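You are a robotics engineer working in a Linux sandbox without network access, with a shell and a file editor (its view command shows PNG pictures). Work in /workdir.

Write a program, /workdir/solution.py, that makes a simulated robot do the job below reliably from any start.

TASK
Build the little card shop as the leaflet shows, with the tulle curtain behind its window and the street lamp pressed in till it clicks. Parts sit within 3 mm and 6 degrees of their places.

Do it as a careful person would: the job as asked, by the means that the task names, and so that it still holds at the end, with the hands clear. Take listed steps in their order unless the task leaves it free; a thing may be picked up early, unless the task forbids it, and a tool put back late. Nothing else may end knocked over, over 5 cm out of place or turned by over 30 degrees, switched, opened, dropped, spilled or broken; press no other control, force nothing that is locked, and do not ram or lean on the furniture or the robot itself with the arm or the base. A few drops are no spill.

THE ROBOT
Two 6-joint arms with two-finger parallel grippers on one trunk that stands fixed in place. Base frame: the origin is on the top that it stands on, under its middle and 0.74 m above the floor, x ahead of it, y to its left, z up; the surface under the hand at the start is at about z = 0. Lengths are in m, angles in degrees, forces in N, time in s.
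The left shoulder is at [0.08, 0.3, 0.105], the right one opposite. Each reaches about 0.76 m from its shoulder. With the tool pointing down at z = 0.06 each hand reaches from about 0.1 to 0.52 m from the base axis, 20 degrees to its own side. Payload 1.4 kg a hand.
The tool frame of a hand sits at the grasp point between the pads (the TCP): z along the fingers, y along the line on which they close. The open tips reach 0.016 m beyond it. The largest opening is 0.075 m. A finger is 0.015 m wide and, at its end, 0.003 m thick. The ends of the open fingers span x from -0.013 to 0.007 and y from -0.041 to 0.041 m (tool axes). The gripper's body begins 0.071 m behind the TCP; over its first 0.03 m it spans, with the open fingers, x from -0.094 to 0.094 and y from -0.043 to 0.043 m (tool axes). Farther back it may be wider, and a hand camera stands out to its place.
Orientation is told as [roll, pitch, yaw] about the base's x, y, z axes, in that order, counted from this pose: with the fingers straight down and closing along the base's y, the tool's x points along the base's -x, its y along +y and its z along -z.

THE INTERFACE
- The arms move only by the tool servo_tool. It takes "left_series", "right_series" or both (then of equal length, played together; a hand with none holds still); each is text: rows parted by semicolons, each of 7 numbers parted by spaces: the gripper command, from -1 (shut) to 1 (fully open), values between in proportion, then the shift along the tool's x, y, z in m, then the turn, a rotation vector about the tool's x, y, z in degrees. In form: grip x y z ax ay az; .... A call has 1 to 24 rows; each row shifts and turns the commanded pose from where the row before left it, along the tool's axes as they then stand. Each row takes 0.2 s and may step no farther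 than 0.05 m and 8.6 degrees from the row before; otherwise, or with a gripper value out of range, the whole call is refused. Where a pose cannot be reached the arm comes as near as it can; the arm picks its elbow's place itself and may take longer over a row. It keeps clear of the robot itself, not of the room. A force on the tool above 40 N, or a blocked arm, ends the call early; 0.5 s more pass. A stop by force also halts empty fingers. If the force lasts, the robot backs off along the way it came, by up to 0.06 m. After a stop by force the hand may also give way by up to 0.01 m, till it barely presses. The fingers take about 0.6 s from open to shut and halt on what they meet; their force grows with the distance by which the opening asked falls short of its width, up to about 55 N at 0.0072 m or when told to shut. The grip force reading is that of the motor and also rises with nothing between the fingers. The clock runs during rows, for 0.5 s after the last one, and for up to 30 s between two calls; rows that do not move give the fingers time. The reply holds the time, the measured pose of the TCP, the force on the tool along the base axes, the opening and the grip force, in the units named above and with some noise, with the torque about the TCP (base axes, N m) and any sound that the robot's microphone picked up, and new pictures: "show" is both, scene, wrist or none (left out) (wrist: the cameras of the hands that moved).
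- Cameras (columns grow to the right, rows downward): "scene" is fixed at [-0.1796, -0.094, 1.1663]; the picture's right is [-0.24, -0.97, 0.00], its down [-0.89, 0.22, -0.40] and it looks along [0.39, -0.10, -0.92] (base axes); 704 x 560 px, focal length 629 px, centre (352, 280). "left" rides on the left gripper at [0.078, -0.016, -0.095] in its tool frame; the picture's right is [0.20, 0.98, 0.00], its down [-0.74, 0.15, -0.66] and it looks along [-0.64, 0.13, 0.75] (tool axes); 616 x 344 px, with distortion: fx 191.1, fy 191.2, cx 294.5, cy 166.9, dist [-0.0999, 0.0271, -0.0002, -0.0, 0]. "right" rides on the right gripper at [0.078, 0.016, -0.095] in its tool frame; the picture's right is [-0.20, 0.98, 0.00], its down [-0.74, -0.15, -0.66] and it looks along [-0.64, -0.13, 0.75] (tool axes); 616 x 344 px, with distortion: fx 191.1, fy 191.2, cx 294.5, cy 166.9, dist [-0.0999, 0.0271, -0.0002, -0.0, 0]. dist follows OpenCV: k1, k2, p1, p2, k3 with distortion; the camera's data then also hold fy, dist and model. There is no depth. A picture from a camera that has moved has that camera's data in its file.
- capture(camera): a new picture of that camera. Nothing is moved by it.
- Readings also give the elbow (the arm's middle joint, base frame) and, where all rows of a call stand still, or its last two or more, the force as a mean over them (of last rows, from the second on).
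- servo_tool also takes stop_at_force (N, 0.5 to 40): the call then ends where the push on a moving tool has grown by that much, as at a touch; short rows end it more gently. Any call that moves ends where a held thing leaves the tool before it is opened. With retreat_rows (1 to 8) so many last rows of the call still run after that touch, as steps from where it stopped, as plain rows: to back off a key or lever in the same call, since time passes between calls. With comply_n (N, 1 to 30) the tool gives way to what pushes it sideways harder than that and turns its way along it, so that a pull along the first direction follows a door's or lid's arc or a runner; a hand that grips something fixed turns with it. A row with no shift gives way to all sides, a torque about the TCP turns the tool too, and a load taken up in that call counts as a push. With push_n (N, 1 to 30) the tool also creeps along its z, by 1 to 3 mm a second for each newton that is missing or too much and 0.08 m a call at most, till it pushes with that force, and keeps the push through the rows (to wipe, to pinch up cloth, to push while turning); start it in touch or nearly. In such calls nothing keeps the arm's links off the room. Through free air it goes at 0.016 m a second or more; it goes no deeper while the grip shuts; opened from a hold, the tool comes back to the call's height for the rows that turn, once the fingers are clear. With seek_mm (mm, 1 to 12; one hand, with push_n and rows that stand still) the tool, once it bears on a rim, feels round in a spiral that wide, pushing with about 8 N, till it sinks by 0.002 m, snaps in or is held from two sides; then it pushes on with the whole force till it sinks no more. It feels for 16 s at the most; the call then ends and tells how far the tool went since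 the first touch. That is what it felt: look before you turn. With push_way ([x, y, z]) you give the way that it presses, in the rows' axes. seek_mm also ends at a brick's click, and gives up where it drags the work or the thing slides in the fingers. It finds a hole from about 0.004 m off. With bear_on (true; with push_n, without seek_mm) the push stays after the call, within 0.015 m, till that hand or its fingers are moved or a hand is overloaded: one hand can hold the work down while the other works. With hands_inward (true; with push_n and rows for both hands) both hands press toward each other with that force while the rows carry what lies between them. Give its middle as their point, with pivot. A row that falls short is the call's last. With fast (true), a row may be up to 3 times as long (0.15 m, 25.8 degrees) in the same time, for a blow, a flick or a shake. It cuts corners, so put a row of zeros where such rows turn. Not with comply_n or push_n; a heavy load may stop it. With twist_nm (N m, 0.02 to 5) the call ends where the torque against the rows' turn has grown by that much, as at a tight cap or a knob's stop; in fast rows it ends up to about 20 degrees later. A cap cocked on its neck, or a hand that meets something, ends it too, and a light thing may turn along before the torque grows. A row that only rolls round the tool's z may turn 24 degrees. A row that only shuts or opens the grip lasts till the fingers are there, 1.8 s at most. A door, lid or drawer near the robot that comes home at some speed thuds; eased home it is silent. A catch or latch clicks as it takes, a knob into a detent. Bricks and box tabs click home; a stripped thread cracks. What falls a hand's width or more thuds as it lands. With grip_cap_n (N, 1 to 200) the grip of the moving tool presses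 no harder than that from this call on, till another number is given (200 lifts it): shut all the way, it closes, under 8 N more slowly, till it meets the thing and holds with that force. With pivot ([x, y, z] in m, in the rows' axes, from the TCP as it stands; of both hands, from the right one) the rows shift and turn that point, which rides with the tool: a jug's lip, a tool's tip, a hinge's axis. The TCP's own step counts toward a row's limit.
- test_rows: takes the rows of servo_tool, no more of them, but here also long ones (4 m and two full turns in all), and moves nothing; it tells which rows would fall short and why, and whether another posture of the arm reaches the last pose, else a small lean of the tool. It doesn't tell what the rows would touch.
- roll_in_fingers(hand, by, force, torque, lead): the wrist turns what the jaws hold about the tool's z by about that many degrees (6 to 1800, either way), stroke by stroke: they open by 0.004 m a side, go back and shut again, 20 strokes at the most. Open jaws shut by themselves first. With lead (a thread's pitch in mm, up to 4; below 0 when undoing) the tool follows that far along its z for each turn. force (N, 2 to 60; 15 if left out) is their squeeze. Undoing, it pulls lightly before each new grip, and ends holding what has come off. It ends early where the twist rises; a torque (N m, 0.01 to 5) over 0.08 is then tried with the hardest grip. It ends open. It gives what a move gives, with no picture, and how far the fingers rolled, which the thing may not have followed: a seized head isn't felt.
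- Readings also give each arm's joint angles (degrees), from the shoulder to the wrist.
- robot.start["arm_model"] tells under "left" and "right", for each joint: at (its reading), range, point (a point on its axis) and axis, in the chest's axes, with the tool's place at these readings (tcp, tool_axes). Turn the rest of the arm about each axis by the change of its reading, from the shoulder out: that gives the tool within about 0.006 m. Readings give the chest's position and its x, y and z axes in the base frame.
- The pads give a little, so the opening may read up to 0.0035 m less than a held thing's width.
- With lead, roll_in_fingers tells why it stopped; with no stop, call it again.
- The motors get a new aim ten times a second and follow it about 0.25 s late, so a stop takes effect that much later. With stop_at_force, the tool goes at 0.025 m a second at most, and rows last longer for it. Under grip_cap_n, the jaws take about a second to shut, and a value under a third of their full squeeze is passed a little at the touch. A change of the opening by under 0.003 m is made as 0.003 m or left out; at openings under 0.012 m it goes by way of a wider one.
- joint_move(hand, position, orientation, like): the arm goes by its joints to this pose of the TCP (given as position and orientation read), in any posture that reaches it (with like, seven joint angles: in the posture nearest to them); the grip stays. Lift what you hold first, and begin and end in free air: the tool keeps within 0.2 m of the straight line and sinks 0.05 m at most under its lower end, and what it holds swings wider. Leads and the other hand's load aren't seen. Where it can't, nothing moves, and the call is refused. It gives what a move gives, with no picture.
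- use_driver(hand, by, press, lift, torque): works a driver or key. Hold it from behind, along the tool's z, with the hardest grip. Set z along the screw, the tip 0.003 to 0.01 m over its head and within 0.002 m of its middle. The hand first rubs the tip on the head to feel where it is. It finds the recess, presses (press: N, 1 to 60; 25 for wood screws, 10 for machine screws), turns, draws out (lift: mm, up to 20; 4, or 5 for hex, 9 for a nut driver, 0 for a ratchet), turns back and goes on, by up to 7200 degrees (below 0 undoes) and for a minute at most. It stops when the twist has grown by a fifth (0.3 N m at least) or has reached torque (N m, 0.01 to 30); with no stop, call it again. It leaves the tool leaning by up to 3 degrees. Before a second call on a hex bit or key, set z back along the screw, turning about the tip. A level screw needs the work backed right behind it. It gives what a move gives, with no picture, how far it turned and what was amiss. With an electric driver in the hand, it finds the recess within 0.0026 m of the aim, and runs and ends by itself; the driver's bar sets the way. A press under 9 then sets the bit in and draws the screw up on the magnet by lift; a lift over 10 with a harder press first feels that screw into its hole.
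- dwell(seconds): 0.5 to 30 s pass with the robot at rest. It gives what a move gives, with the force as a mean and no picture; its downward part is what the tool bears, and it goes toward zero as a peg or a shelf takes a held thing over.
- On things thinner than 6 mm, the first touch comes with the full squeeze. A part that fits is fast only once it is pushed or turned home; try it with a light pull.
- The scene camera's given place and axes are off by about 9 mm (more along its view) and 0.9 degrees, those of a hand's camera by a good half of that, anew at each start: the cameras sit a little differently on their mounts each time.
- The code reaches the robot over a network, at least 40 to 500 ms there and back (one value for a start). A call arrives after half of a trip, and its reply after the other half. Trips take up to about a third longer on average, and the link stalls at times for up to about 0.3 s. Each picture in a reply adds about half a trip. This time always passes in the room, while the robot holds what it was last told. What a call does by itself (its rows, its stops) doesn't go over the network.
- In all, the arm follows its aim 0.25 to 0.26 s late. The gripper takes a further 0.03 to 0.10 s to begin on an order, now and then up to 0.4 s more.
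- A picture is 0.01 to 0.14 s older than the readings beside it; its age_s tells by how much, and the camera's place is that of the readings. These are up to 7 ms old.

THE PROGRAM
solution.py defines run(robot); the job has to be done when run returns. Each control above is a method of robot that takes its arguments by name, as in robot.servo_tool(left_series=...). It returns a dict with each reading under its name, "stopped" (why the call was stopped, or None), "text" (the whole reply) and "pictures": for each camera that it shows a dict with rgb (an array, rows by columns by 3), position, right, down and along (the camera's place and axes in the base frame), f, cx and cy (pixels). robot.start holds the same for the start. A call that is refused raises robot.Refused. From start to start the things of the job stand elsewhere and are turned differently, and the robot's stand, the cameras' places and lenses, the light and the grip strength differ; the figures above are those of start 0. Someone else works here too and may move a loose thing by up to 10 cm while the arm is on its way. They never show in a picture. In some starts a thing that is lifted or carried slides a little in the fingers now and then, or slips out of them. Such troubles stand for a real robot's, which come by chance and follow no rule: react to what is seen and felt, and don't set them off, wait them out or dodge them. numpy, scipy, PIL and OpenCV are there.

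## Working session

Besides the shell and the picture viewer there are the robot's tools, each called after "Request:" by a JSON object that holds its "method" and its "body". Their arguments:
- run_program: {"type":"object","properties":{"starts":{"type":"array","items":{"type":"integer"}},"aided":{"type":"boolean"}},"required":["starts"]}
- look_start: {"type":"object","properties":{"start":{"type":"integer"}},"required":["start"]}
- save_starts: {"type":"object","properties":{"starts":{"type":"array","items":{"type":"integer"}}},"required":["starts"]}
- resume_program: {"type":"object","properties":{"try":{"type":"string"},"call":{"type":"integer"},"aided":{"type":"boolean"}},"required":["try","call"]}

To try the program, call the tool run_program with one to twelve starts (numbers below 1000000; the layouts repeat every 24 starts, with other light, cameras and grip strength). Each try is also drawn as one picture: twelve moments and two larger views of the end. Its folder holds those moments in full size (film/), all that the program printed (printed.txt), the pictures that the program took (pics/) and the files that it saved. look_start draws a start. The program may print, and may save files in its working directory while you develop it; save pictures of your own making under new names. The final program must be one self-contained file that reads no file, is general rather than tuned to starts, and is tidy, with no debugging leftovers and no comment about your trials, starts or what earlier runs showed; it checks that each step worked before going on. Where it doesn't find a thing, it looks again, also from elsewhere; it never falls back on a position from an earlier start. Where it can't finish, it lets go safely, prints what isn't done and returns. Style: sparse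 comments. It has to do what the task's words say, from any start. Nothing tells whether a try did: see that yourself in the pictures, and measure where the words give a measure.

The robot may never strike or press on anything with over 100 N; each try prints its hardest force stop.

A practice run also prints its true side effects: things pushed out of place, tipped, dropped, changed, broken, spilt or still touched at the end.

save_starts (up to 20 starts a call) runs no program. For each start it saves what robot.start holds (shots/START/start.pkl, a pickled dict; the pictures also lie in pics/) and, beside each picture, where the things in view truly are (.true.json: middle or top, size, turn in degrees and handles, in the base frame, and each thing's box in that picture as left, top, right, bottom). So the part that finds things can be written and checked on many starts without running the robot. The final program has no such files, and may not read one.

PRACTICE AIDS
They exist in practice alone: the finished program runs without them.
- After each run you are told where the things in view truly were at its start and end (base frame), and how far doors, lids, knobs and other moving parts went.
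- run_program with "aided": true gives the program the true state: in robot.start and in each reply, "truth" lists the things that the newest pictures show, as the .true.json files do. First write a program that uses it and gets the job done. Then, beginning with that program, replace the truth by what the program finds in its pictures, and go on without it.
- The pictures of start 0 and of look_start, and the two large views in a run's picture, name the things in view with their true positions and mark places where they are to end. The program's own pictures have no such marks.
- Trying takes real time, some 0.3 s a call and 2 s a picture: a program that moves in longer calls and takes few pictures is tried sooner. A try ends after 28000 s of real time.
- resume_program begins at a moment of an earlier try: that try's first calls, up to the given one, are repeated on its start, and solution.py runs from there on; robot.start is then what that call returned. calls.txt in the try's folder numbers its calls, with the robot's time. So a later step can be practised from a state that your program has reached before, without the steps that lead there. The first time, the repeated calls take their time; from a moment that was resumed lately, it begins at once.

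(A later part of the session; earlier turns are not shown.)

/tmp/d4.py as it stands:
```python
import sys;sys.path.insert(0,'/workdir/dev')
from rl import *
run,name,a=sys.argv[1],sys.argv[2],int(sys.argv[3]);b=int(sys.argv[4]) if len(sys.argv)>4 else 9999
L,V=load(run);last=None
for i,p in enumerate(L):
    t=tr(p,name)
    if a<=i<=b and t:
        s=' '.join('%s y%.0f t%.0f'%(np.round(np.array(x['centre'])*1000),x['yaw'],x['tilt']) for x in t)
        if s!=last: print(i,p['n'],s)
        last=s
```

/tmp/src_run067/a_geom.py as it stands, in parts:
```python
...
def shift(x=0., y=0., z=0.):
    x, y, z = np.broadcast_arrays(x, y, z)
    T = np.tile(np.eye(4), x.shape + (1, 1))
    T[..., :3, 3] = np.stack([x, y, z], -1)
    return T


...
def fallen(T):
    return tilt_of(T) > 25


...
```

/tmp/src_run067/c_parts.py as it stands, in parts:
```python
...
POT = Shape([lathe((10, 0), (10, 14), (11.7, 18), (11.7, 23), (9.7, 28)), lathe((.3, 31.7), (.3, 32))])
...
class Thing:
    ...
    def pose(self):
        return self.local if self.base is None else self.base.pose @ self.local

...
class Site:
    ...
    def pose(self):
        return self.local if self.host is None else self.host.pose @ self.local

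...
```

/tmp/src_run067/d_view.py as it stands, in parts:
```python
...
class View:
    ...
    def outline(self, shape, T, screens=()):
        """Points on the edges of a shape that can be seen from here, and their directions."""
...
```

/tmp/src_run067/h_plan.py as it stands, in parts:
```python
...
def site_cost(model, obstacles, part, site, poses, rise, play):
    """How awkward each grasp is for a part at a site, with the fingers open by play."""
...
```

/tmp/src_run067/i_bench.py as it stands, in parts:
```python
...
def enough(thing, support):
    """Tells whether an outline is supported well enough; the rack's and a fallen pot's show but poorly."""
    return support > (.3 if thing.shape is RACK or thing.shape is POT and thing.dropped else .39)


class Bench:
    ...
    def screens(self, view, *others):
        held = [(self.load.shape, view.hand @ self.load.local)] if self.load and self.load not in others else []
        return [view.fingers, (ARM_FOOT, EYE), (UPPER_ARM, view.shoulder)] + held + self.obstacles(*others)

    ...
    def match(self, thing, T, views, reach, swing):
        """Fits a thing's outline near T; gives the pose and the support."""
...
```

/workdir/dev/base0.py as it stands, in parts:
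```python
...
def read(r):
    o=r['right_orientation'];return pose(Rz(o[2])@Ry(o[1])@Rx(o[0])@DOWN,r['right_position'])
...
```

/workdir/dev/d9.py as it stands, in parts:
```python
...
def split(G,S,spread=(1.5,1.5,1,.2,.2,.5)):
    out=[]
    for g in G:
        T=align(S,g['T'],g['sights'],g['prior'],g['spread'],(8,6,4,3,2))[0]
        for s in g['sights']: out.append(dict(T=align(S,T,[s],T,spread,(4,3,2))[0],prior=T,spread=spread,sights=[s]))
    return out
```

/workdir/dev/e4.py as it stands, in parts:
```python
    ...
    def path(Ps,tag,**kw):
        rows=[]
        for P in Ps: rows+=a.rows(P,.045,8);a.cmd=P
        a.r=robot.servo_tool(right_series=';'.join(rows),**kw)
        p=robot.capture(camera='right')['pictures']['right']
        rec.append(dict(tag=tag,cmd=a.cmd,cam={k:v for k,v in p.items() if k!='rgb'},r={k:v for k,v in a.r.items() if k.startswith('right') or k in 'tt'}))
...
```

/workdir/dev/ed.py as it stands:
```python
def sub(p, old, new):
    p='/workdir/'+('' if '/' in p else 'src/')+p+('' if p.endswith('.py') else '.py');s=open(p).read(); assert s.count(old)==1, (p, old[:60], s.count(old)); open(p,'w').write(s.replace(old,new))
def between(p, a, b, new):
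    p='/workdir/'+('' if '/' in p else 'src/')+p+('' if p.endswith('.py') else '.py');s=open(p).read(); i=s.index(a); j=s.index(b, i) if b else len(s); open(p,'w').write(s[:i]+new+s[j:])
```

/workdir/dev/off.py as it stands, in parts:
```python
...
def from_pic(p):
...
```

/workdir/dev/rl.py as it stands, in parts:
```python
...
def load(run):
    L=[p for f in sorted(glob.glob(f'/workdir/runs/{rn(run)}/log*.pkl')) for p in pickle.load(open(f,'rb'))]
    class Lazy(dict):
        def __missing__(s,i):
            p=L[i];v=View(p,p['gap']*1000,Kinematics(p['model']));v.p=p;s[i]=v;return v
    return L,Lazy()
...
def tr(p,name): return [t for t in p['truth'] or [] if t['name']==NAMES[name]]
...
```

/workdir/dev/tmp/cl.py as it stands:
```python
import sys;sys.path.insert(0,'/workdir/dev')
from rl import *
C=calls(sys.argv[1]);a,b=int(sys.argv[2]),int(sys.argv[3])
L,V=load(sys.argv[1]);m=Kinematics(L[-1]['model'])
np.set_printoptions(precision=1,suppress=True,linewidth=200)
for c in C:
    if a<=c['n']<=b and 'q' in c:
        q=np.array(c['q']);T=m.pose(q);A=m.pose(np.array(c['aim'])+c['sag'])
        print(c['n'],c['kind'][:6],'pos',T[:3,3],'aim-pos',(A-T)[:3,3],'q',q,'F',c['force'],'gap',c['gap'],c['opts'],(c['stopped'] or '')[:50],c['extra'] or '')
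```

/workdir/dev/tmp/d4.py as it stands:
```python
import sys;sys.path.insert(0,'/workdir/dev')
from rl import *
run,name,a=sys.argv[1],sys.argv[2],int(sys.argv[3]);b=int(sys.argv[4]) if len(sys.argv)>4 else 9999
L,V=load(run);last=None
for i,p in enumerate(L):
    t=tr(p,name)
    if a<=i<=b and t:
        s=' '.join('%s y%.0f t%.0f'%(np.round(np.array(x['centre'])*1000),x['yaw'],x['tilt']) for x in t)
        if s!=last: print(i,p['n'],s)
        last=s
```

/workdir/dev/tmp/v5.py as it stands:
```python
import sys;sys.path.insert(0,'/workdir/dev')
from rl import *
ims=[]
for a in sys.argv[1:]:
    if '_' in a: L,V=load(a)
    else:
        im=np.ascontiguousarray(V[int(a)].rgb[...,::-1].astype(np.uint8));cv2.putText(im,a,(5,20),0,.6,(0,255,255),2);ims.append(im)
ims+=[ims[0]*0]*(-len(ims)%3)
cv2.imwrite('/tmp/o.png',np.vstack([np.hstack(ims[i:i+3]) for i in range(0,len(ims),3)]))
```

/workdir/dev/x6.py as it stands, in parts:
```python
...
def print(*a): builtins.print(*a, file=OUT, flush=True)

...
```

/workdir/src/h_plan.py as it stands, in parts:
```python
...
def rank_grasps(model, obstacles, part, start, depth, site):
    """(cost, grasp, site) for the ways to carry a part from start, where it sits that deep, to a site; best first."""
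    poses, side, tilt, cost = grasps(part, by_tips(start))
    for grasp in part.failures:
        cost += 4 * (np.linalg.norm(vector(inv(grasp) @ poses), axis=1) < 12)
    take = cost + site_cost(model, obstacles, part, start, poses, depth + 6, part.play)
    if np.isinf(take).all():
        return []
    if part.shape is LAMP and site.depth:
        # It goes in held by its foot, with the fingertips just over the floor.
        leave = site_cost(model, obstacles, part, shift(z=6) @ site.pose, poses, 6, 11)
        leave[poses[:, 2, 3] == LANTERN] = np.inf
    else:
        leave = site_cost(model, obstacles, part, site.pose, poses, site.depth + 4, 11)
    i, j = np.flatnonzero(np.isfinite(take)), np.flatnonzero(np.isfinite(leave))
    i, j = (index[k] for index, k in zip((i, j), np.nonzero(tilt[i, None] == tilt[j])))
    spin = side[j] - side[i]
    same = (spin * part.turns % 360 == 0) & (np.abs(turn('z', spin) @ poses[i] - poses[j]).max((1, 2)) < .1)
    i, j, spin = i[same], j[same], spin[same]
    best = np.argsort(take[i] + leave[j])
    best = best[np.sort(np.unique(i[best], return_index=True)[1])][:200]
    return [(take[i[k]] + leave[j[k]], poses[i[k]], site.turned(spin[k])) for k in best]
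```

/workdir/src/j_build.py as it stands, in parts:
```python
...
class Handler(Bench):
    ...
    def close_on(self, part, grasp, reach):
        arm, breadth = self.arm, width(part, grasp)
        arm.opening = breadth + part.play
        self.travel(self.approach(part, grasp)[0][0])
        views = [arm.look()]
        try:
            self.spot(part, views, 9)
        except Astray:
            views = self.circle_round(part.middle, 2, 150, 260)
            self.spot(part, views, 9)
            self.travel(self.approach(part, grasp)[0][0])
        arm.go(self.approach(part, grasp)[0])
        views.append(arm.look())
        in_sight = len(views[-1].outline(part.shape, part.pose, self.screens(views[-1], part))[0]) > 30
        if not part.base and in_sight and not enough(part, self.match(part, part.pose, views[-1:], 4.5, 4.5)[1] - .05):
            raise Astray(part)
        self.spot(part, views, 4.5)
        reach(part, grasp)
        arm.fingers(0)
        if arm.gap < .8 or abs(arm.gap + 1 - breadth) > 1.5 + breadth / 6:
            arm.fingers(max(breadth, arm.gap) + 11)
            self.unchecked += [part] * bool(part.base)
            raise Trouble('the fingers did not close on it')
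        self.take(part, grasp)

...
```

```bash
cd /workdir && grep -n "" runs/067_start118/dev.txt | cut -c1-200 | awk '/== left pot/{f=1} f{print}' | head -48; grep -n -B6 -A6 "would meet" runs/067_start119/dev.txt | cut -c1-300;  grep -n -A22 "== roof" runs/067_start118/dev.txt | cut -c1-200 | head -40
```

```text
176:== left pot cost 4.0 tilt -40 [ 0.  0. 27.] to [  6. -58.  16.] pic 164 call 592
177:   locate left pot 164 0.56 [ 322.   -857.69    0.15    0.  ]
178:Trouble with the left pot: the left pot is not where it was.
179: recover 597 166
180:   search left pot 0.78 0.52 tilt 0
181:   locate left pot 171 0.71 [ 320.49 -855.34   -0.07    0.  ]
182:== left pot cost 4.0 tilt -40 [ 0.  0. 27.] to [  6. -58.  16.] pic 172 call 613
183:   locate left pot 172 0.66 [ 321.25 -858.35   -0.03   -0.  ]
184:Trouble with the left pot: the left pot is not where it was.
185: recover 617 174
186:   search left pot 0.77 0.48 tilt 0
187:   locate left pot 179 0.64 [ 321.5  -854.87    0.03   -0.  ]
188:== left pot cost 4.0 tilt -40 [ 0.  0. 27.] to [  6. -58.  16.] pic 180 call 636
189:   locate left pot 180 0.66 [ 321.04 -856.49    0.02   -0.  ]
190:   locate left pot 181 0.45 [ 322.23 -857.87    0.17   -0.  ]
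191:   take [ 4.44  0.15  2.39 -0.32 -0.26  0.02] [ 4.44  0.15  2.39 -0.32 -0.26  0.02]
192:   gap 21.6 force 55 call 651
193:   plinth [ 350.22 -491.82    0.15  -67.43] 0.75
194:   plinth [ 350.14 -494.14    0.16  -67.65] 0.82
195:   plinth [ 349.79 -494.59    0.31  -67.76] 0.82
196:   lower -2 [-0.77 -0.39  2.65 -0.03 -0.15 -0.14] F [-0.1, -0.4, 3.8]
197:   press 6 [-0.6   0.73  1.91  0.36 -0.1  -0.15] F [-0.8, 1.3, 7.0]
198:   plinth [ 349.13 -494.05   -0.36  -67.8 ] 0.78
199: examine left pot 0.17 [ 1.7 -0.1 -0.   0.   0.3  0. ] TRUE [ -3.03   3.95  -3.   -26.  ] tilt 27 pic 192 5
200:   search left pot 0.49 0.46 tilt 85
201:   ends [(85, np.float64(0.39), np.float32(0.287)), (95, np.float64(0.29), np.float32(0.127))]
202:== left pot cost 9.6 tilt 90 [-11.   0.  20.] to [  81. -648.    0.] pic 200 call 698
203:   locate left pot 200 0.60 [ 295.89 -523.27   26.05   37.62]
204:   locate left pot 201 0.59 [ 295.99 -523.34   26.05   37.95]
205:   take [ 1.26  0.   -0.12  0.    0.03  0.  ] [ 1.26  0.   -0.12  0.    0.03  0.  ]
206:   gap 21.3 force 55 call 709
207:   lower -3 [-7.43 -1.38 -0.21  0.05 -0.54 -0.14] F [-0.9, -1.4, 7.9]
208:== left pot cost 5.9 tilt -45 [-7.78  0.   27.78] to [  81. -648.    0.] pic 206 call 719
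209:   locate left pot 206 0.37 [  59.86 -647.9    10.09   -0.74]
210:Trouble with the left pot: the left pot is not where it was.
211: recover 725 208
212:   search left pot 0.83 0.52 tilt 0
213:   ends [(0, np.float64(0.41), np.float32(0.693)), (180, np.float64(0.38), np.float32(0.381))]
214:== left pot cost 1.3 tilt -0 [ 0.  0. 27.] to [  6. -58.  16.] pic 216 call 746
215:   locate left pot 216 0.60 [  65.54 -652.03    0.13    0.  ]
216:   locate left pot 217 0.55 [  65.97 -653.19    0.16   -0.  ]
217:   take [-0.82  0.22  0.38  0.44  0.35  0.  ] [-0.82  0.22  0.38  0.44  0.35  0.  ]
218:   gap 21.3 force 55 call 758
219:   plinth [ 350.25 -493.52    0.17  -67.58] [ 50.   122.43  67.77  37.     8.59]
220:   plinth [ 350.29 -494.07    0.35  -67.35] 0.5
221:   plinth [ 350.89 -494.76    0.29  -67.71] 0.81
222:   lower -2 [-0.16 -0.75 -1.   -0.16  0.16 -0.05] F [1.7, -2.2, 5.0]
223:   press 6 [-1.37 -1.5  -1.45 -0.3   0.39 -0.06] F [-0.5, -1.0, 8.4]
154-   locate right pot 128 0.50 [  83.45 -753.12    0.26   -0.  ]
155-   take [-0.68 -0.23 -0.28  0.26  0.27  0.01] [-0.68 -0.23 -0.28  0.26  0.27  0.01]
156-   gap 21.3 force 55 call 559
157-   plinth [ 148.12 -527.24    0.25 -171.78] [ 64.   208.18  90.48  46.     6.95]
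158-   plinth [ 148.18 -527.75    0.3  -171.58] [ 47.   110.66  60.11  27.     8.29]
159-   plinth [ 148.45 -527.41    0.48 -171.54] [58.   88.5  65.89 30.    7.65]
160:   !! call 573 None ["right hand out of reach, approached as far as the arm can: row 2 (row 2: the arm would meet the robot's body; short by 0.004 m and 1.0 degrees)"]
161-   lower -2 [ 0.56 -0.19  1.65  0.28  0.23  0.08] F [-0.6, -0.3, 0.3]
162:   !! call 574 None ["right hand out of reach, approached as far as the arm can: row 1 (row 1: the arm would meet the robot's body; short by 0.007 m and 2.0 degrees)"]
163-   press 6 [ 0.56 -0.19  1.65  0.28  0.23  0.08] F [-0.6, -1.7, 0.5]
164- examine right pot 0.51 [-0.3 -0.4 -0.   0.1  0.   0. ] TRUE [  -0.61    0.12    0.   -164.  ] tilt 0 pic 135 1
165-== lamp cost 10.8 tilt -35 [ 0.  0. 63.] to [ 342. -453.    0.] pic 135 call 581
166-   locate lamp 135 0.83 [ 258.28 -848.51   -0.05   -0.  ]
167-   locate lamp 136 0.57 [ 257.66 -849.42   -0.01   -0.  ]
168-   take [-3.41 -0.27 -1.87  0.04  0.2   0.  ] [-3.41 -0.27 -1.87  0.04  0.2   0.  ]
256:== roof cost 1.0 tilt -25 [ 0.  0. 47.] to [  0.  20. 101.] pic 248 call 894
257-   locate roof 248 0.76 [ 363.75 -732.7     0.67  -91.06]
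258-   locate roof 249 0.60 [ 364.48 -732.62    1.53  -91.1 ]
259-   take [ 0.2   0.4   0.64  0.07  0.14 -0.51] [ 0.2   0.4   0.64  0.07  0.14 -0.51]
260-   !! call 910 stopped in row 6 (right hand): the held thing left the tool; the commanded pose is now the measured one ['stopped in row 6 (right hand): the held thing left the tool; the commanded 
261-Trouble with the roof: stopped in row 6 (right hand): the held thing left the tool; the commanded pose is now the measured one.
262- recover 910 251
263-   search roof 0.73 0.60 tilt 0
264-   locate plinth 260 0.54 [ 349.49 -492.81   -0.02  -67.86]
265- examine curtain 0.63 [-0.3 -0.3 -0.3 -0.8  0.1 -0.5] TRUE [ -0.22  -0.26   0.   179.  ] tilt 0 pic 261 2
266-   locate plinth 263 0.52 [ 348.58 -493.06   -0.99  -67.85]
267- examine gate 0.43 [ 0.5 -0.2 -0.  -0.1  0.2  0.1] TRUE [  -0.2     0.51   -0.   -179.  ] tilt 0 pic 264 3
268-   plinth [ 350.12 -493.09   -0.09  -67.59] 0.59
269:== roof cost 1.3 tilt -20 [-15.   0.  47.] to [  0.  20. 101.] pic 265 call 948
270-   locate roof 265 0.65 [ 365.   -733.54   -1.24  -90.4 ]
271-   locate roof 266 0.59 [ 365.77 -732.49    0.37  -90.41]
272-   take [1.77 0.44 2.96 0.07 0.04 0.04] [1.77 0.44 2.96 0.07 0.04 0.04]
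273-   gap 29.1 force 55 call 965
274-   lower -4 [ 1.53  1.56  1.45  0.48 -0.58  0.04] F [0.7, -0.7, 2.7]
275-   press 6 [ 1.11  1.92  0.19  0.38 -0.29  0.21] F [-0.3, -0.5, 5.5]
276- examine roof 0.74 [ 0.8  1.3  0.6 -0.1  0.   0.2] TRUE [ 1.    1.17 -0.    0.  ] tilt 0 pic 273 1
277-== chimney cost 1.4 tilt 15 [ 0.  0. 33.] to [35.  0. 46.] pic 273 call 991
278-   locate chimney 273 0.83 [ 246.55 -677.13   -0.23   11.78]
279-   locate chimney 274 0.76 [ 246.79 -678.28   -0.25   11.42]
280-   take [-1.4   0.33  1.   -0.1  -0.11  0.01] [-1.4   0.33  1.   -0.1  -0.11  0.01]
281-   gap 16.9 force 55 call 1002
282-   locate roof 277 0.79 [ 370.14 -485.56   95.55  -67.4 ]
283-   locate roof 278 0.79 [ 369.89 -486.01   95.79  -67.39]
284-   locate roof 279 0.80 [ 369.89 -486.57   95.28  -67.45]
285-   lower -2 [-0.24  0.34 -2.15  0.01  0.06  0.15] F [-0.8, 0.1, -0.1]
286-   press 6 [-2.26 -0.21 -4.62  0.08  0.65  0.17] F [-1.4, -0.6, 6.9]
287- examine chimney 0.56 [-0.3  0.  -0.   0.  -0.2 -0. ] TRUE [  -0.02    0.01    0.1  -180.13] tilt 0 pic 281 1
288-== sign cost 1.8 tilt -15 [ 0.  0. 34.] to [-16.   0.  46.] pic 281 call 1025
289-   locate rack 281 0.67 [ 324.72 -261.21    0.19  -90.1 ]
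290-   locate rack 282 0.57 [ 326.49 -261.     -0.01  -90.07]
291-   take [-0.53  0.3   0.67  0.   -0.2  -0.  ] [-0.19  0.    0.67  0.   -0.2   0.  ]
```

```bash
cd /workdir && python dev/tmp/d4.py 67_118 "left pot" 178 195; python dev/tmp/cl.py 67_118 636 668;  python dev/tmp/d4.py 64_94 "right pot" 146 170; python dev/tmp/v5.py 67_118 165 181 182 183 186 187; grep -h -A4 "== .* pot cost .* tilt -\?[3-5]. \[ 0.  0. 27" runs/0[4-6]*/dev.txt | grep "==\|take" | cut -c1-100
```

```text
178 633 [ 107. -539.   16.] y146 t0 [ 316. -863.   16.] y-178 t0
182 648 [ 107. -539.   16.] y146 t0 [ 316. -863.   18.] y-178 t0
183 651 [ 107. -539.   16.] y146 t0 [ 315. -858.  139.] y-178 t8
184 654 [ 107. -539.   16.] y146 t0 [ 297. -529.  144.] y-96 t1
185 656 [ 107. -539.   16.] y146 t0 [ 297. -529.   49.] y-96 t1
186 660 [ 107. -539.   16.] y146 t0 [ 298. -529.   41.] y-96 t1
187 670 [ 107. -539.   16.] y146 t0 [ 300. -525.   27.] y-94 t27
637 servo_ pos [ 321.9 -854.5  134.7] aim-pos [-1.4 -1.2 -3.7] q [-66.6  55.   29.1  50.5  79.9 -19.8] F [-2.7, 6.8, -2.6] gap 0.0439 {}  
639 servo_ pos [ 321.5 -854.8   57.7] aim-pos [-0.2 -3.3 -2.4] q [-66.9  61.8  30.7  49.3  79.6 -19.7] F [-1.6, 2.5, 0.9] gap 0.0439 {}  
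641 servo_ pos [ 322.2 -854.9   18. ] aim-pos [-0.4 -3.3 11.8] q [-66.9  62.1  38.6  42.3  79.5 -19.9] F [2.9, -4.4, 0.0] gap 0.0439 {'stop_at_force': 15}  
642 servo_ pos [ 322.6 -854.2   18.8] aim-pos [-0.4 -0.7 -0.8] q [-66.9  62.   38.5  42.5  79.6 -19.9] F [-1.0, 3.3, -1.7] gap 0.0439 {}  
643 servo_ pos [ 322.2 -855.9   19.1] aim-pos [-1.  -2.5 10.7] q [-67.   61.4  39.9  41.   79.3 -20. ] F [2.5, -4.7, 0.6] gap 0.0439 {'stop_at_force': 15}  
644 servo_ pos [ 323.  -854.8   18. ] aim-pos [-0.8 -1.1  1.1] q [-66.9  61.2  40.5  40.7  79.5 -19.9] F [0.2, -2.4, 0.3] gap 0.0439 {}  
645 servo_ pos [ 323.8 -858.5   31.9] aim-pos [-2.8 -0.6 -1.3] q [-66.9  60.8  38.7  41.6  79.4 -20. ] F [4.0, -6.9, -0.2] gap 0.0439 {'stop_at_force': 15}  
646 servo_ pos [ 323.9 -856.9   29.2] aim-pos [-0.1 -1.5  2.7] q [-66.9  60.9  38.9  41.8  79.4 -19.9] F [0.2, 0.3, -0.1] gap 0.0439 {}  
647 servo_ pos [ 324.  -856.8   30.7] aim-pos [-0.2 -1.6  1.1] q [-66.9  60.8  38.9  41.8  79.4 -19.9] F [-1.3, 2.2, 0.6] gap 0.0216 {'grip_cap_n': 200}  
649 servo_ pos [ 324.4 -854.7   34.7] aim-pos [-0.3 -2.  -2.5] q [-66.7  60.6  38.2  43.   79.5 -19.9] F [-2.6, 5.4, -1.5] gap 0.0216 {}  
650 servo_ pos [ 322.8 -849.4  153.5] aim-pos [-0.1 -0.2  3.8] q [-66.4  51.9  31.6  49.6  79.5 -19.9] F [1.8, -7.1, 1.8] gap 0.0216 {}  
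652 servo_ pos [ 322.7 -848.4  155.2] aim-pos [ 0.2 -1.2 -2.2] q [-66.4  51.7  31.5  49.9  79.5 -19.9] F [0.5, -2.8, 0.4] gap 0.0216 {}  
653 servo_ pos [ 299.9 -519.   155.3] aim-pos [ 0.5  3.  -0. ] q [-54.2  10.8  87.3  82.6  53.9 -93.9] F [2.1, -3.6, 0.8] gap 0.0216 {}  
655 servo_ pos [ 300.4 -520.    60.1] aim-pos [-0.9  2.2 -6.4] q [-54.6  12.9 106.6  61.4  53.8 -94.2] F [-0.3, -0.9, 1.0] gap 0.0216 {}  
657 servo_ pos [ 300.7 -519.5   60.2] aim-pos [-0.3 -0.5 -0.1] q [-54.5  12.9 106.6  61.5  53.8 -94.2] F [-0.2, 1.6, -0.8] gap 0.0216 {}  
658 servo_ pos [ 300.5 -521.7   52.2] aim-pos [-1.   0.9 -4.3] q [-54.8  13.3 108.   59.2  53.7 -94.4] F [-0.6, 0.8, 0.9] gap 0.0216 {}  
659 servo_ pos [ 300.5 -521.    51.8] aim-pos [ 0.1 -0.7  0.4] q [-54.7  13.3 108.1  59.3  53.7 -94.4] F [-0.4, 0.5, 0.0] gap 0.0216 {}  
661 servo_ pos [ 300.3 -521.6   51.8] aim-pos [ 0.2 -0.2  0.4] q [-54.8  13.3 108.1  59.2  53.7 -94.4] F [0.0, 0.3, 0.5] gap 0.0216 {}  
662 servo_ pos [ 300.  -521.3   45.4] aim-pos [-0.5  1.1 -3.5] q [-54.9  14.5 108.   59.1  53.7 -94.4] F [0.1, 0.1, -0.7] gap 0.0216 {}  
663 servo_ pos [ 300.2 -522.    42.7] aim-pos [-1.3  2.2 -8.7] q [-55.   14.8 108.4  58.3  53.6 -94.3] F [-0.1, -0.4, 3.8] gap 0.0216 {}  
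664 servo_ pos [ 299.4 -521.7   41.9] aim-pos [-11.1   3.5 -17.3] q [-54.9  14.8 108.5  58.4  53.9 -94.2] F [-0.8, 1.3, 7.0] gap 0.0216 {}  
665 servo_ pos [ 300.2 -521.4   43.2] aim-pos [-0.9 -0.3 -1.3] q [-54.9  14.6 108.5  58.4  53.6 -94.3] F [0.9, -0.7, 1.6] gap 0.0216 {}  
666 servo_ pos [ 300.2 -521.4   43.2] aim-pos [0. 0. 0.] q [-54.9  14.6 108.5  58.4  53.6 -94.3] F [0.3, -0.3, 0.1] gap 0.0216 {}  
667 servo_ pos [ 300.3 -521.4   43.2] aim-pos [-0.1 -0.  -0. ] q [-54.9  14.6 108.5  58.3  53.6 -94.2] F [0.3, -0.5, -0.9] gap 0.0325 {'grip_cap_n': 200}  
668 servo_ pos [ 299.9 -521.2  129.4] aim-pos [ 0.9 -0.2  5.6] q [-54.6  11.9  92.   78.1  53.6 -93.9] F [0.9, 0.4, -0.9] gap 0.0325 {}  
146 562 [ 298. -531.   24.] y170 t0 [ 316. -863.   16.] y-178 t0
150 575 [ 298. -531.   24.] y170 t0 [ 314. -865.   16.] y-179 t2
151 578 [ 298. -531.   24.] y170 t0 [ 315. -864.  128.] y-178 t8
152 581 [ 298. -531.   24.] y170 t0 [ 313. -571.  143.] y-109 t2
153 583 [ 298. -531.   24.] y170 t0 [ 312. -569.   47.] y-109 t2
154 587 [ 298. -531.   24.] y170 t0 [ 311. -569.   37.] y-109 t2
155 600 [ 298. -531.   24.] y170 t0 [ 313. -572.   40.] y-109 t2
156 611 [ 298. -531.   24.] y170 t0 [ 309. -564.   35.] y-109 t2
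157 621 [ 298. -531.   24.] y170 t0 [ 312. -569.   39.] y-110 t3
158 630 [ 298. -531.   24.] y170 t0 [ 312. -571.   36.] y-109 t6
159 638 [ 298. -531.   24.] y170 t0 [ 309. -567.   37.] y-109 t13
160 648 [ 298. -531.   24.] y170 t0 [ 310. -570.   37.] y-108 t20
161 659 [ 298. -531.   24.] y170 t0 [ 309. -575.   37.] y-107 t21
162 672 [ 298. -531.   24.] y170 t0 [ 311. -572.   38.] y-105 t27
163 687 [ 298. -531.   24.] y170 t0 [ 301. -577.   37.] y-103 t44
164 701 [ 298. -531.   24.] y170 t0 [ 305. -577.   40.] y-104 t45
165 712 [ 298. -531.   24.] y170 t0 [ 303. -577.   40.] y-103 t46
166 732 [ 298. -531.   24.] y170 t0 [ 309. -572.   25.] y-42 t105
== left pot cost 4.0 tilt -40 [ 0.  0. 27.] to [  6. -58.  16.] pic 112 call 470
   take [-0.63  0.21  1.04  0.13 -0.09 -0.01] [-0.63  0.21  1.04  0.13 -0.09 -0.01]
== left pot cost 4.0 tilt -40 [ 0.  0. 27.] to [  6. -58.  16.] pic 119 call 479
== left pot cost 4.1 tilt -40 [ 0.  0. 27.] to [  6. -58.  16.] pic 129 call 504
== left pot cost 4.0 tilt -40 [ 0.  0. 27.] to [  6. -58.  16.] pic 137 call 527
   take [-0.78 -0.13 -0.75  0.45  0.3  -0.02] [-0.78 -0.13 -0.75  0.45  0.3  -0.02]
== right pot cost 4.0 tilt -40 [ 0.  0. 27.] to [ 46. -58.  16.] pic 137 call 596
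== right pot cost 4.0 tilt -40 [ 0.  0. 27.] to [ 46. -58.  16.] pic 145 call 617
== right pot cost 4.2 tilt 30 [ 0.  0. 27.] to [ 46. -58.  16.] pic 217 call 1320
   take [-0.6  -0.39 -0.63  0.07  0.2   0.  ] [-0.6  -0.39 -0.63  0.07  0.2   0.  ]
== right pot cost 4.0 tilt -40 [ 0.  0. 27.] to [ 46. -58.  16.] pic 140 call 545
== right pot cost 4.0 tilt -40 [ 0.  0. 27.] to [ 46. -58.  16.] pic 148 call 565
   take [ 2.92 -0.29 -0.93  0.47  0.92 -0.02] [ 2.92 -0.29 -0.93  0.47  0.92 -0.02]
== left pot cost 4.0 tilt -40 [ 0.  0. 27.] to [  6. -58.  16.] pic 164 call 592
== left pot cost 4.0 tilt -40 [ 0.  0. 27.] to [  6. -58.  16.] pic 172 call 613
== left pot cost 4.0 tilt -40 [ 0.  0. 27.] to [  6. -58.  16.] pic 180 call 636
   take [ 4.44  0.15  2.39 -0.32 -0.26  0.02] [ 4.44  0.15  2.39 -0.32 -0.26  0.02]
```

View /tmp/o.png

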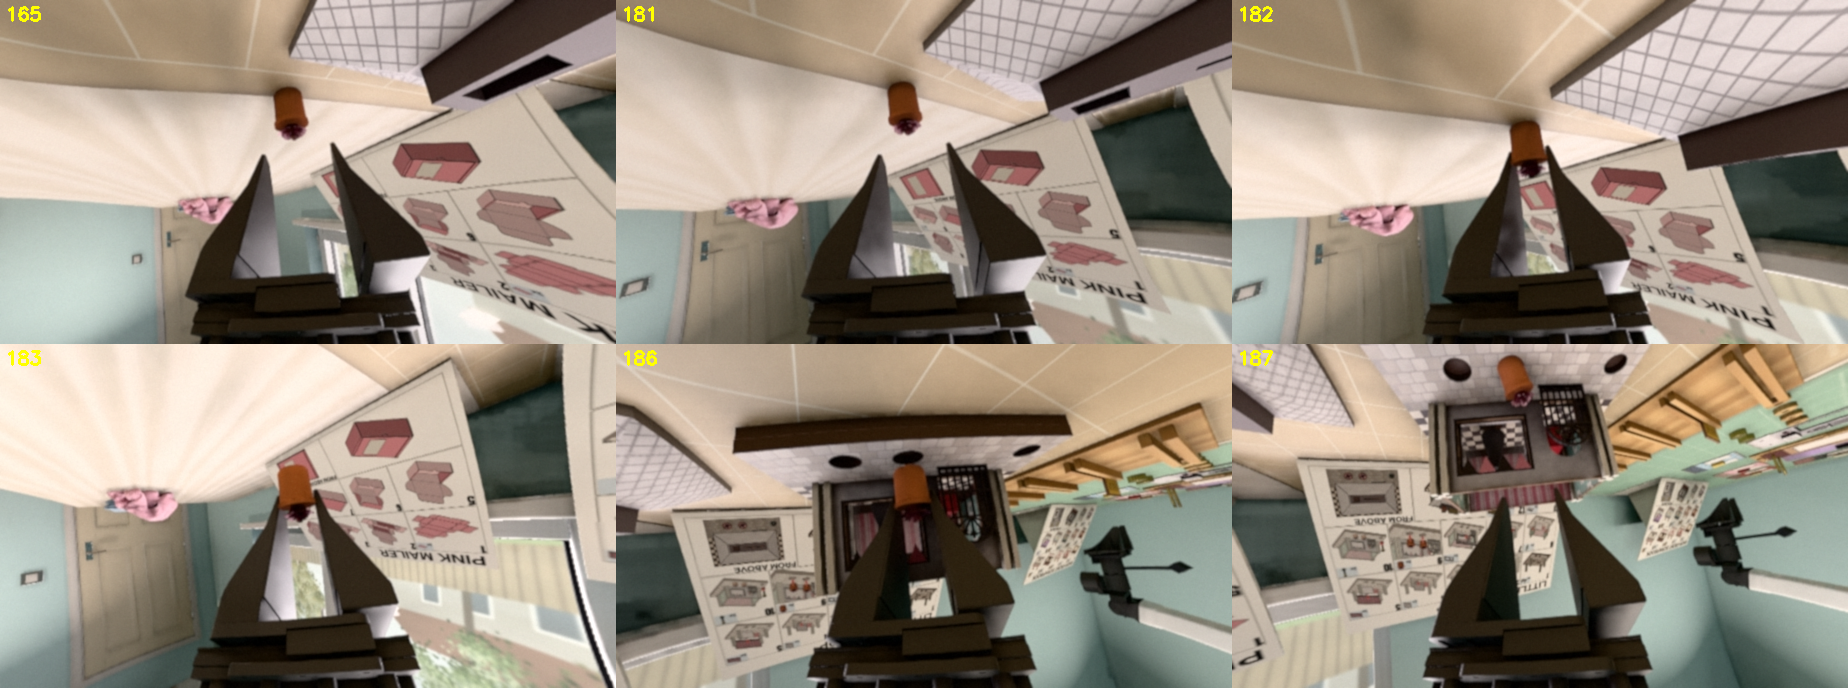

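```bash
cd /workdir && cat > dev/tmp/h6.py <<'E'
import sys;sys.path.insert(0,'/workdir/dev')
from off import *
import re
rows={}
for f in sorted(glob.glob('/workdir/runs/05[4-9]*/dev.txt')+glob.glob('/workdir/runs/06[04-9]*/dev.txt')):
    L=None;lines=open(f).read().split('\n')
    for i,l in enumerate(lines):
        m=re.match(r'== (.*?) cost .* tilt (\S+) .* pic (\d+)',l)
        if not m or KIT[m[1]].slot: continue
        if not lines[i+1].startswith('   locate %s %s '%(m[1],m[3])): continue
        if L is None: L,V=load(f.split('/')[3])
        N=int(m[3])+1
        if N>=len(L) or not L[N]['truth'] or float(lines[i+1].split('[')[0].split()[-1])<.39: continue
        b=from_pic(L[N]);part=b.by[m[1]]
        if part.base or fallen(part.pose): continue
        v=V[N]
        if len(v.outline(part.shape,part.pose,b.screens(v,part))[0])<=30: continue
        s=b.match(part,part.pose,[v],4.5,4.5)[1]
        d=min([np.linalg.norm(np.array(t['centre'][:2])*1000-part.pose[:2,3]) for t in tr(L[N],m[1])] or [-1])
        fake=[b.match(part,shift(*o)@part.pose,[v],4.5,4.5)[1] for o in ((25,25),(-25,25))]
        rows.setdefault(m[1].split()[-1],[]).append((s,d,*fake))
for n,a in rows.items():
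    a=np.array(a);k=(a[:,1]<17)
    print(n,len(a),'there',np.sort(a[k,0])[:9].round(2),'moved',a[~k,:2].round(2).tolist(),'empty',np.sort(a[:,2:].ravel())[-6:].round(2))
E
timeout 570 python dev/tmp/h6.py
```

```text
counter 77 there [0.6  0.63 0.65 0.65 0.65 0.66 0.66 0.67 0.67] moved [[0.34, 70.99], [0.15, 69.66], [0.07, 84.9]] empty [0.35 0.35 0.35 0.38 0.39 0.4 ]
form 73 there [0.5  0.54 0.57 0.58 0.58 0.58 0.59 0.6  0.6 ] moved [] empty [0.21 0.21 0.21 0.21 0.23 0.23]
pot 132 there [0.32 0.4  0.44 0.54 0.56 0.56 0.56 0.57 0.58] moved [[0.15, 96.64], [0.15, 61.09], [0.22, 58.51]] empty [0.26 0.28 0.28 0.28 0.3  0.33]
lamp 67 there [0.65 0.71 0.71 0.72 0.72 0.72 0.72 0.73 0.73] moved [] empty [0.24 0.26 0.27 0.31 0.33 0.34]
roof 63 there [0.59 0.66 0.67 0.68 0.68 0.7  0.7  0.71 0.71] moved [[0.21, 89.31], [0.18, 98.34]] empty [0.34 0.35 0.38 0.39 0.44 0.46]
chimney 62 there [0.56 0.6  0.64 0.69 0.69 0.71 0.72 0.72 0.72] moved [[0.08, 47.9]] empty [0.31 0.32 0.32 0.36 0.37 0.38]
```

```bash
cd /workdir && python - <<'E'
import sys;sys.path.insert(0,'dev')
from ed import *
sub('j_build',"""        if not part.base and in_sight and not enough(part, self.match(part, part.pose, views[-1:], 4.5, 4.5)[1] - .05):
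""","""        least = .34 if part.shape is POT else .44
        if not part.base and in_sight and self.match(part, part.pose, views[-1:], 4.5, 4.5)[1] < least:
""")
sub('h_plan',"""        leave = site_cost(model, obstacles, part, site.pose, poses, site.depth + 4, 11)
""","""        leave = site_cost(model, obstacles, part, site.pose, poses, site.depth + 4, 11)
    if part.shape is POT and site.depth:
        # Held aslant, it swivels at a touch on the socket's rim.
        leave += 7 * (np.abs(tilt) > 30)
""")
E
cat dev/tmp/f4.py; grep -h "^== " runs/06[04-9]*/dev.txt | awk '{for(i=1;i<=NF;i++) if($i=="tilt") t=$(i+1); if (t>30||t<-30) print}' | cut -c1-90 | sort | head -60
```

```text
import sys,time;sys.path.insert(0,'/workdir/dev')
from off import *
import solution
np.set_printoptions(precision=1,suppress=True,linewidth=200)
for r,n,i in [('63_14','dress form',176),('63_15','dress form',70),('63_16','dress form',113),('63_14','counter',57),('63_14','chimney',383),('59_12','dress form',81),('59_8','counter',79)]:
    L,V=load(r);p=dict(L[i-1]);b=from_pic(p);t=b.by[n];t.dropped=True;t.seated=False;t.put(t.pose)
    print(r,n,t.middle,tilt_of(t.pose),'from base %.0f'%from_base(t.pose),'in plinth',apply(inv(b.plinth.pose),[t.middle])[0],'in rack',apply(inv(b.rack.pose),[t.middle])[0])
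    poses,side,tilt,cost=grasps(t,True)
    for play in (20,12,8,5):
        c=site_cost(b.arm.model,b.obstacles(t),t,t.pose,poses,6,play);print('  play',play,np.isfinite(c).sum(),(c+cost).min())
    t0=time.time()
    try: g,s=b.plan(t,False);print('  ',b.cost,s.mouth,tilt_of(s.pose),time.time()-t0)
    except NoWay: print('  no way',time.time()-t0)
== chimney cost 10.9 tilt 40 [ 0.  0. 33.] to [  96. -618.    0.] pic 170 call 765
== chimney cost 13.0 tilt 40 [ 0.  0. 28.] to [ 261. -549.    0.] pic 156 call 668
== counter cost 2.7 tilt -35 [ 0.  0. 31.] to [-34.  34.  16.] pic 39 call 94
== counter cost 2.8 tilt -35 [ 0.  0. 31.] to [-34.  34.  16.] pic 39 call 101
== lamp cost 10.8 tilt -35 [ 0.  0. 63.] to [ 342. -453.    0.] pic 135 call 581
== left pot cost 4.0 tilt -40 [ 0.  0. 27.] to [  6. -58.  16.] pic 164 call 592
== left pot cost 4.0 tilt -40 [ 0.  0. 27.] to [  6. -58.  16.] pic 172 call 613
== left pot cost 4.0 tilt -40 [ 0.  0. 27.] to [  6. -58.  16.] pic 180 call 636
== left pot cost 5.9 tilt -45 [-7.78  0.   27.78] to [  81. -648.    0.] pic 206 call 719
== left pot cost 9.6 tilt 90 [-11.   0.  20.] to [  81. -648.    0.] pic 200 call 698
== right pot cost 11.1 tilt 90 [11.  0. 12.] to [  96. -618.    0.] pic 179 call 760
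== right pot cost 4.0 tilt -40 [ 0.  0. 27.] to [ 46. -58.  16.] pic 140 call 545
== right pot cost 4.0 tilt -40 [ 0.  0. 27.] to [ 46. -58.  16.] pic 148 call 565
== right pot cost 5.4 tilt 45 [ 7.78  0.   27.78] to [  96. -618.    0.] pic 185 call 782
== roof cost 2.3 tilt -35 [ 0.  0. 47.] to [  0.  20. 101.] pic 269 call 1689
== roof cost 3.9 tilt -45 [15.  0. 47.] to [  0.  20. 101.] pic 146 call 612
```

```bash
cd /workdir && cat mk.sh && wc -l src/* && diff -r /tmp/src_run067 src
```

```text
#!/bin/bash
cd /workdir
if [ $# = 0 ]; then cat src/[a-y]_*.py | grep -v '# dev$' > solution.py; else cat src/[a-y]_*.py "$@" > solution.py; fi
python -c "import solution" && wc -l solution.py
   178 src/a_geom.py
   113 src/b_shape.py
   207 src/c_parts.py
   211 src/d_view.py
   142 src/e_board.py
    60 src/e_search.py
    28 src/f_calib.py
   236 src/g_arm.py
    74 src/h_plan.py
   338 src/i_bench.py
   286 src/j_build.py
   296 src/k_job.py
  2169 total
diff -r /tmp/src_run067/h_plan.py src/h_plan.py
63a64,66
>     if part.shape is POT and site.depth:
>         # Held aslant, it swivels at a touch on the socket's rim.
>         leave += 7 * (np.abs(tilt) > 30)
diff -r /tmp/src_run067/j_build.py src/j_build.py
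108c108,109
<         if not part.base and in_sight and not enough(part, self.match(part, part.pose, views[-1:], 4.5, 4.5)[1] - .05):
---
>         least = .34 if part.shape is POT else .44
>         if not part.base and in_sight and self.match(part, part.pose, views[-1:], 4.5, 4.5)[1] < least:
```

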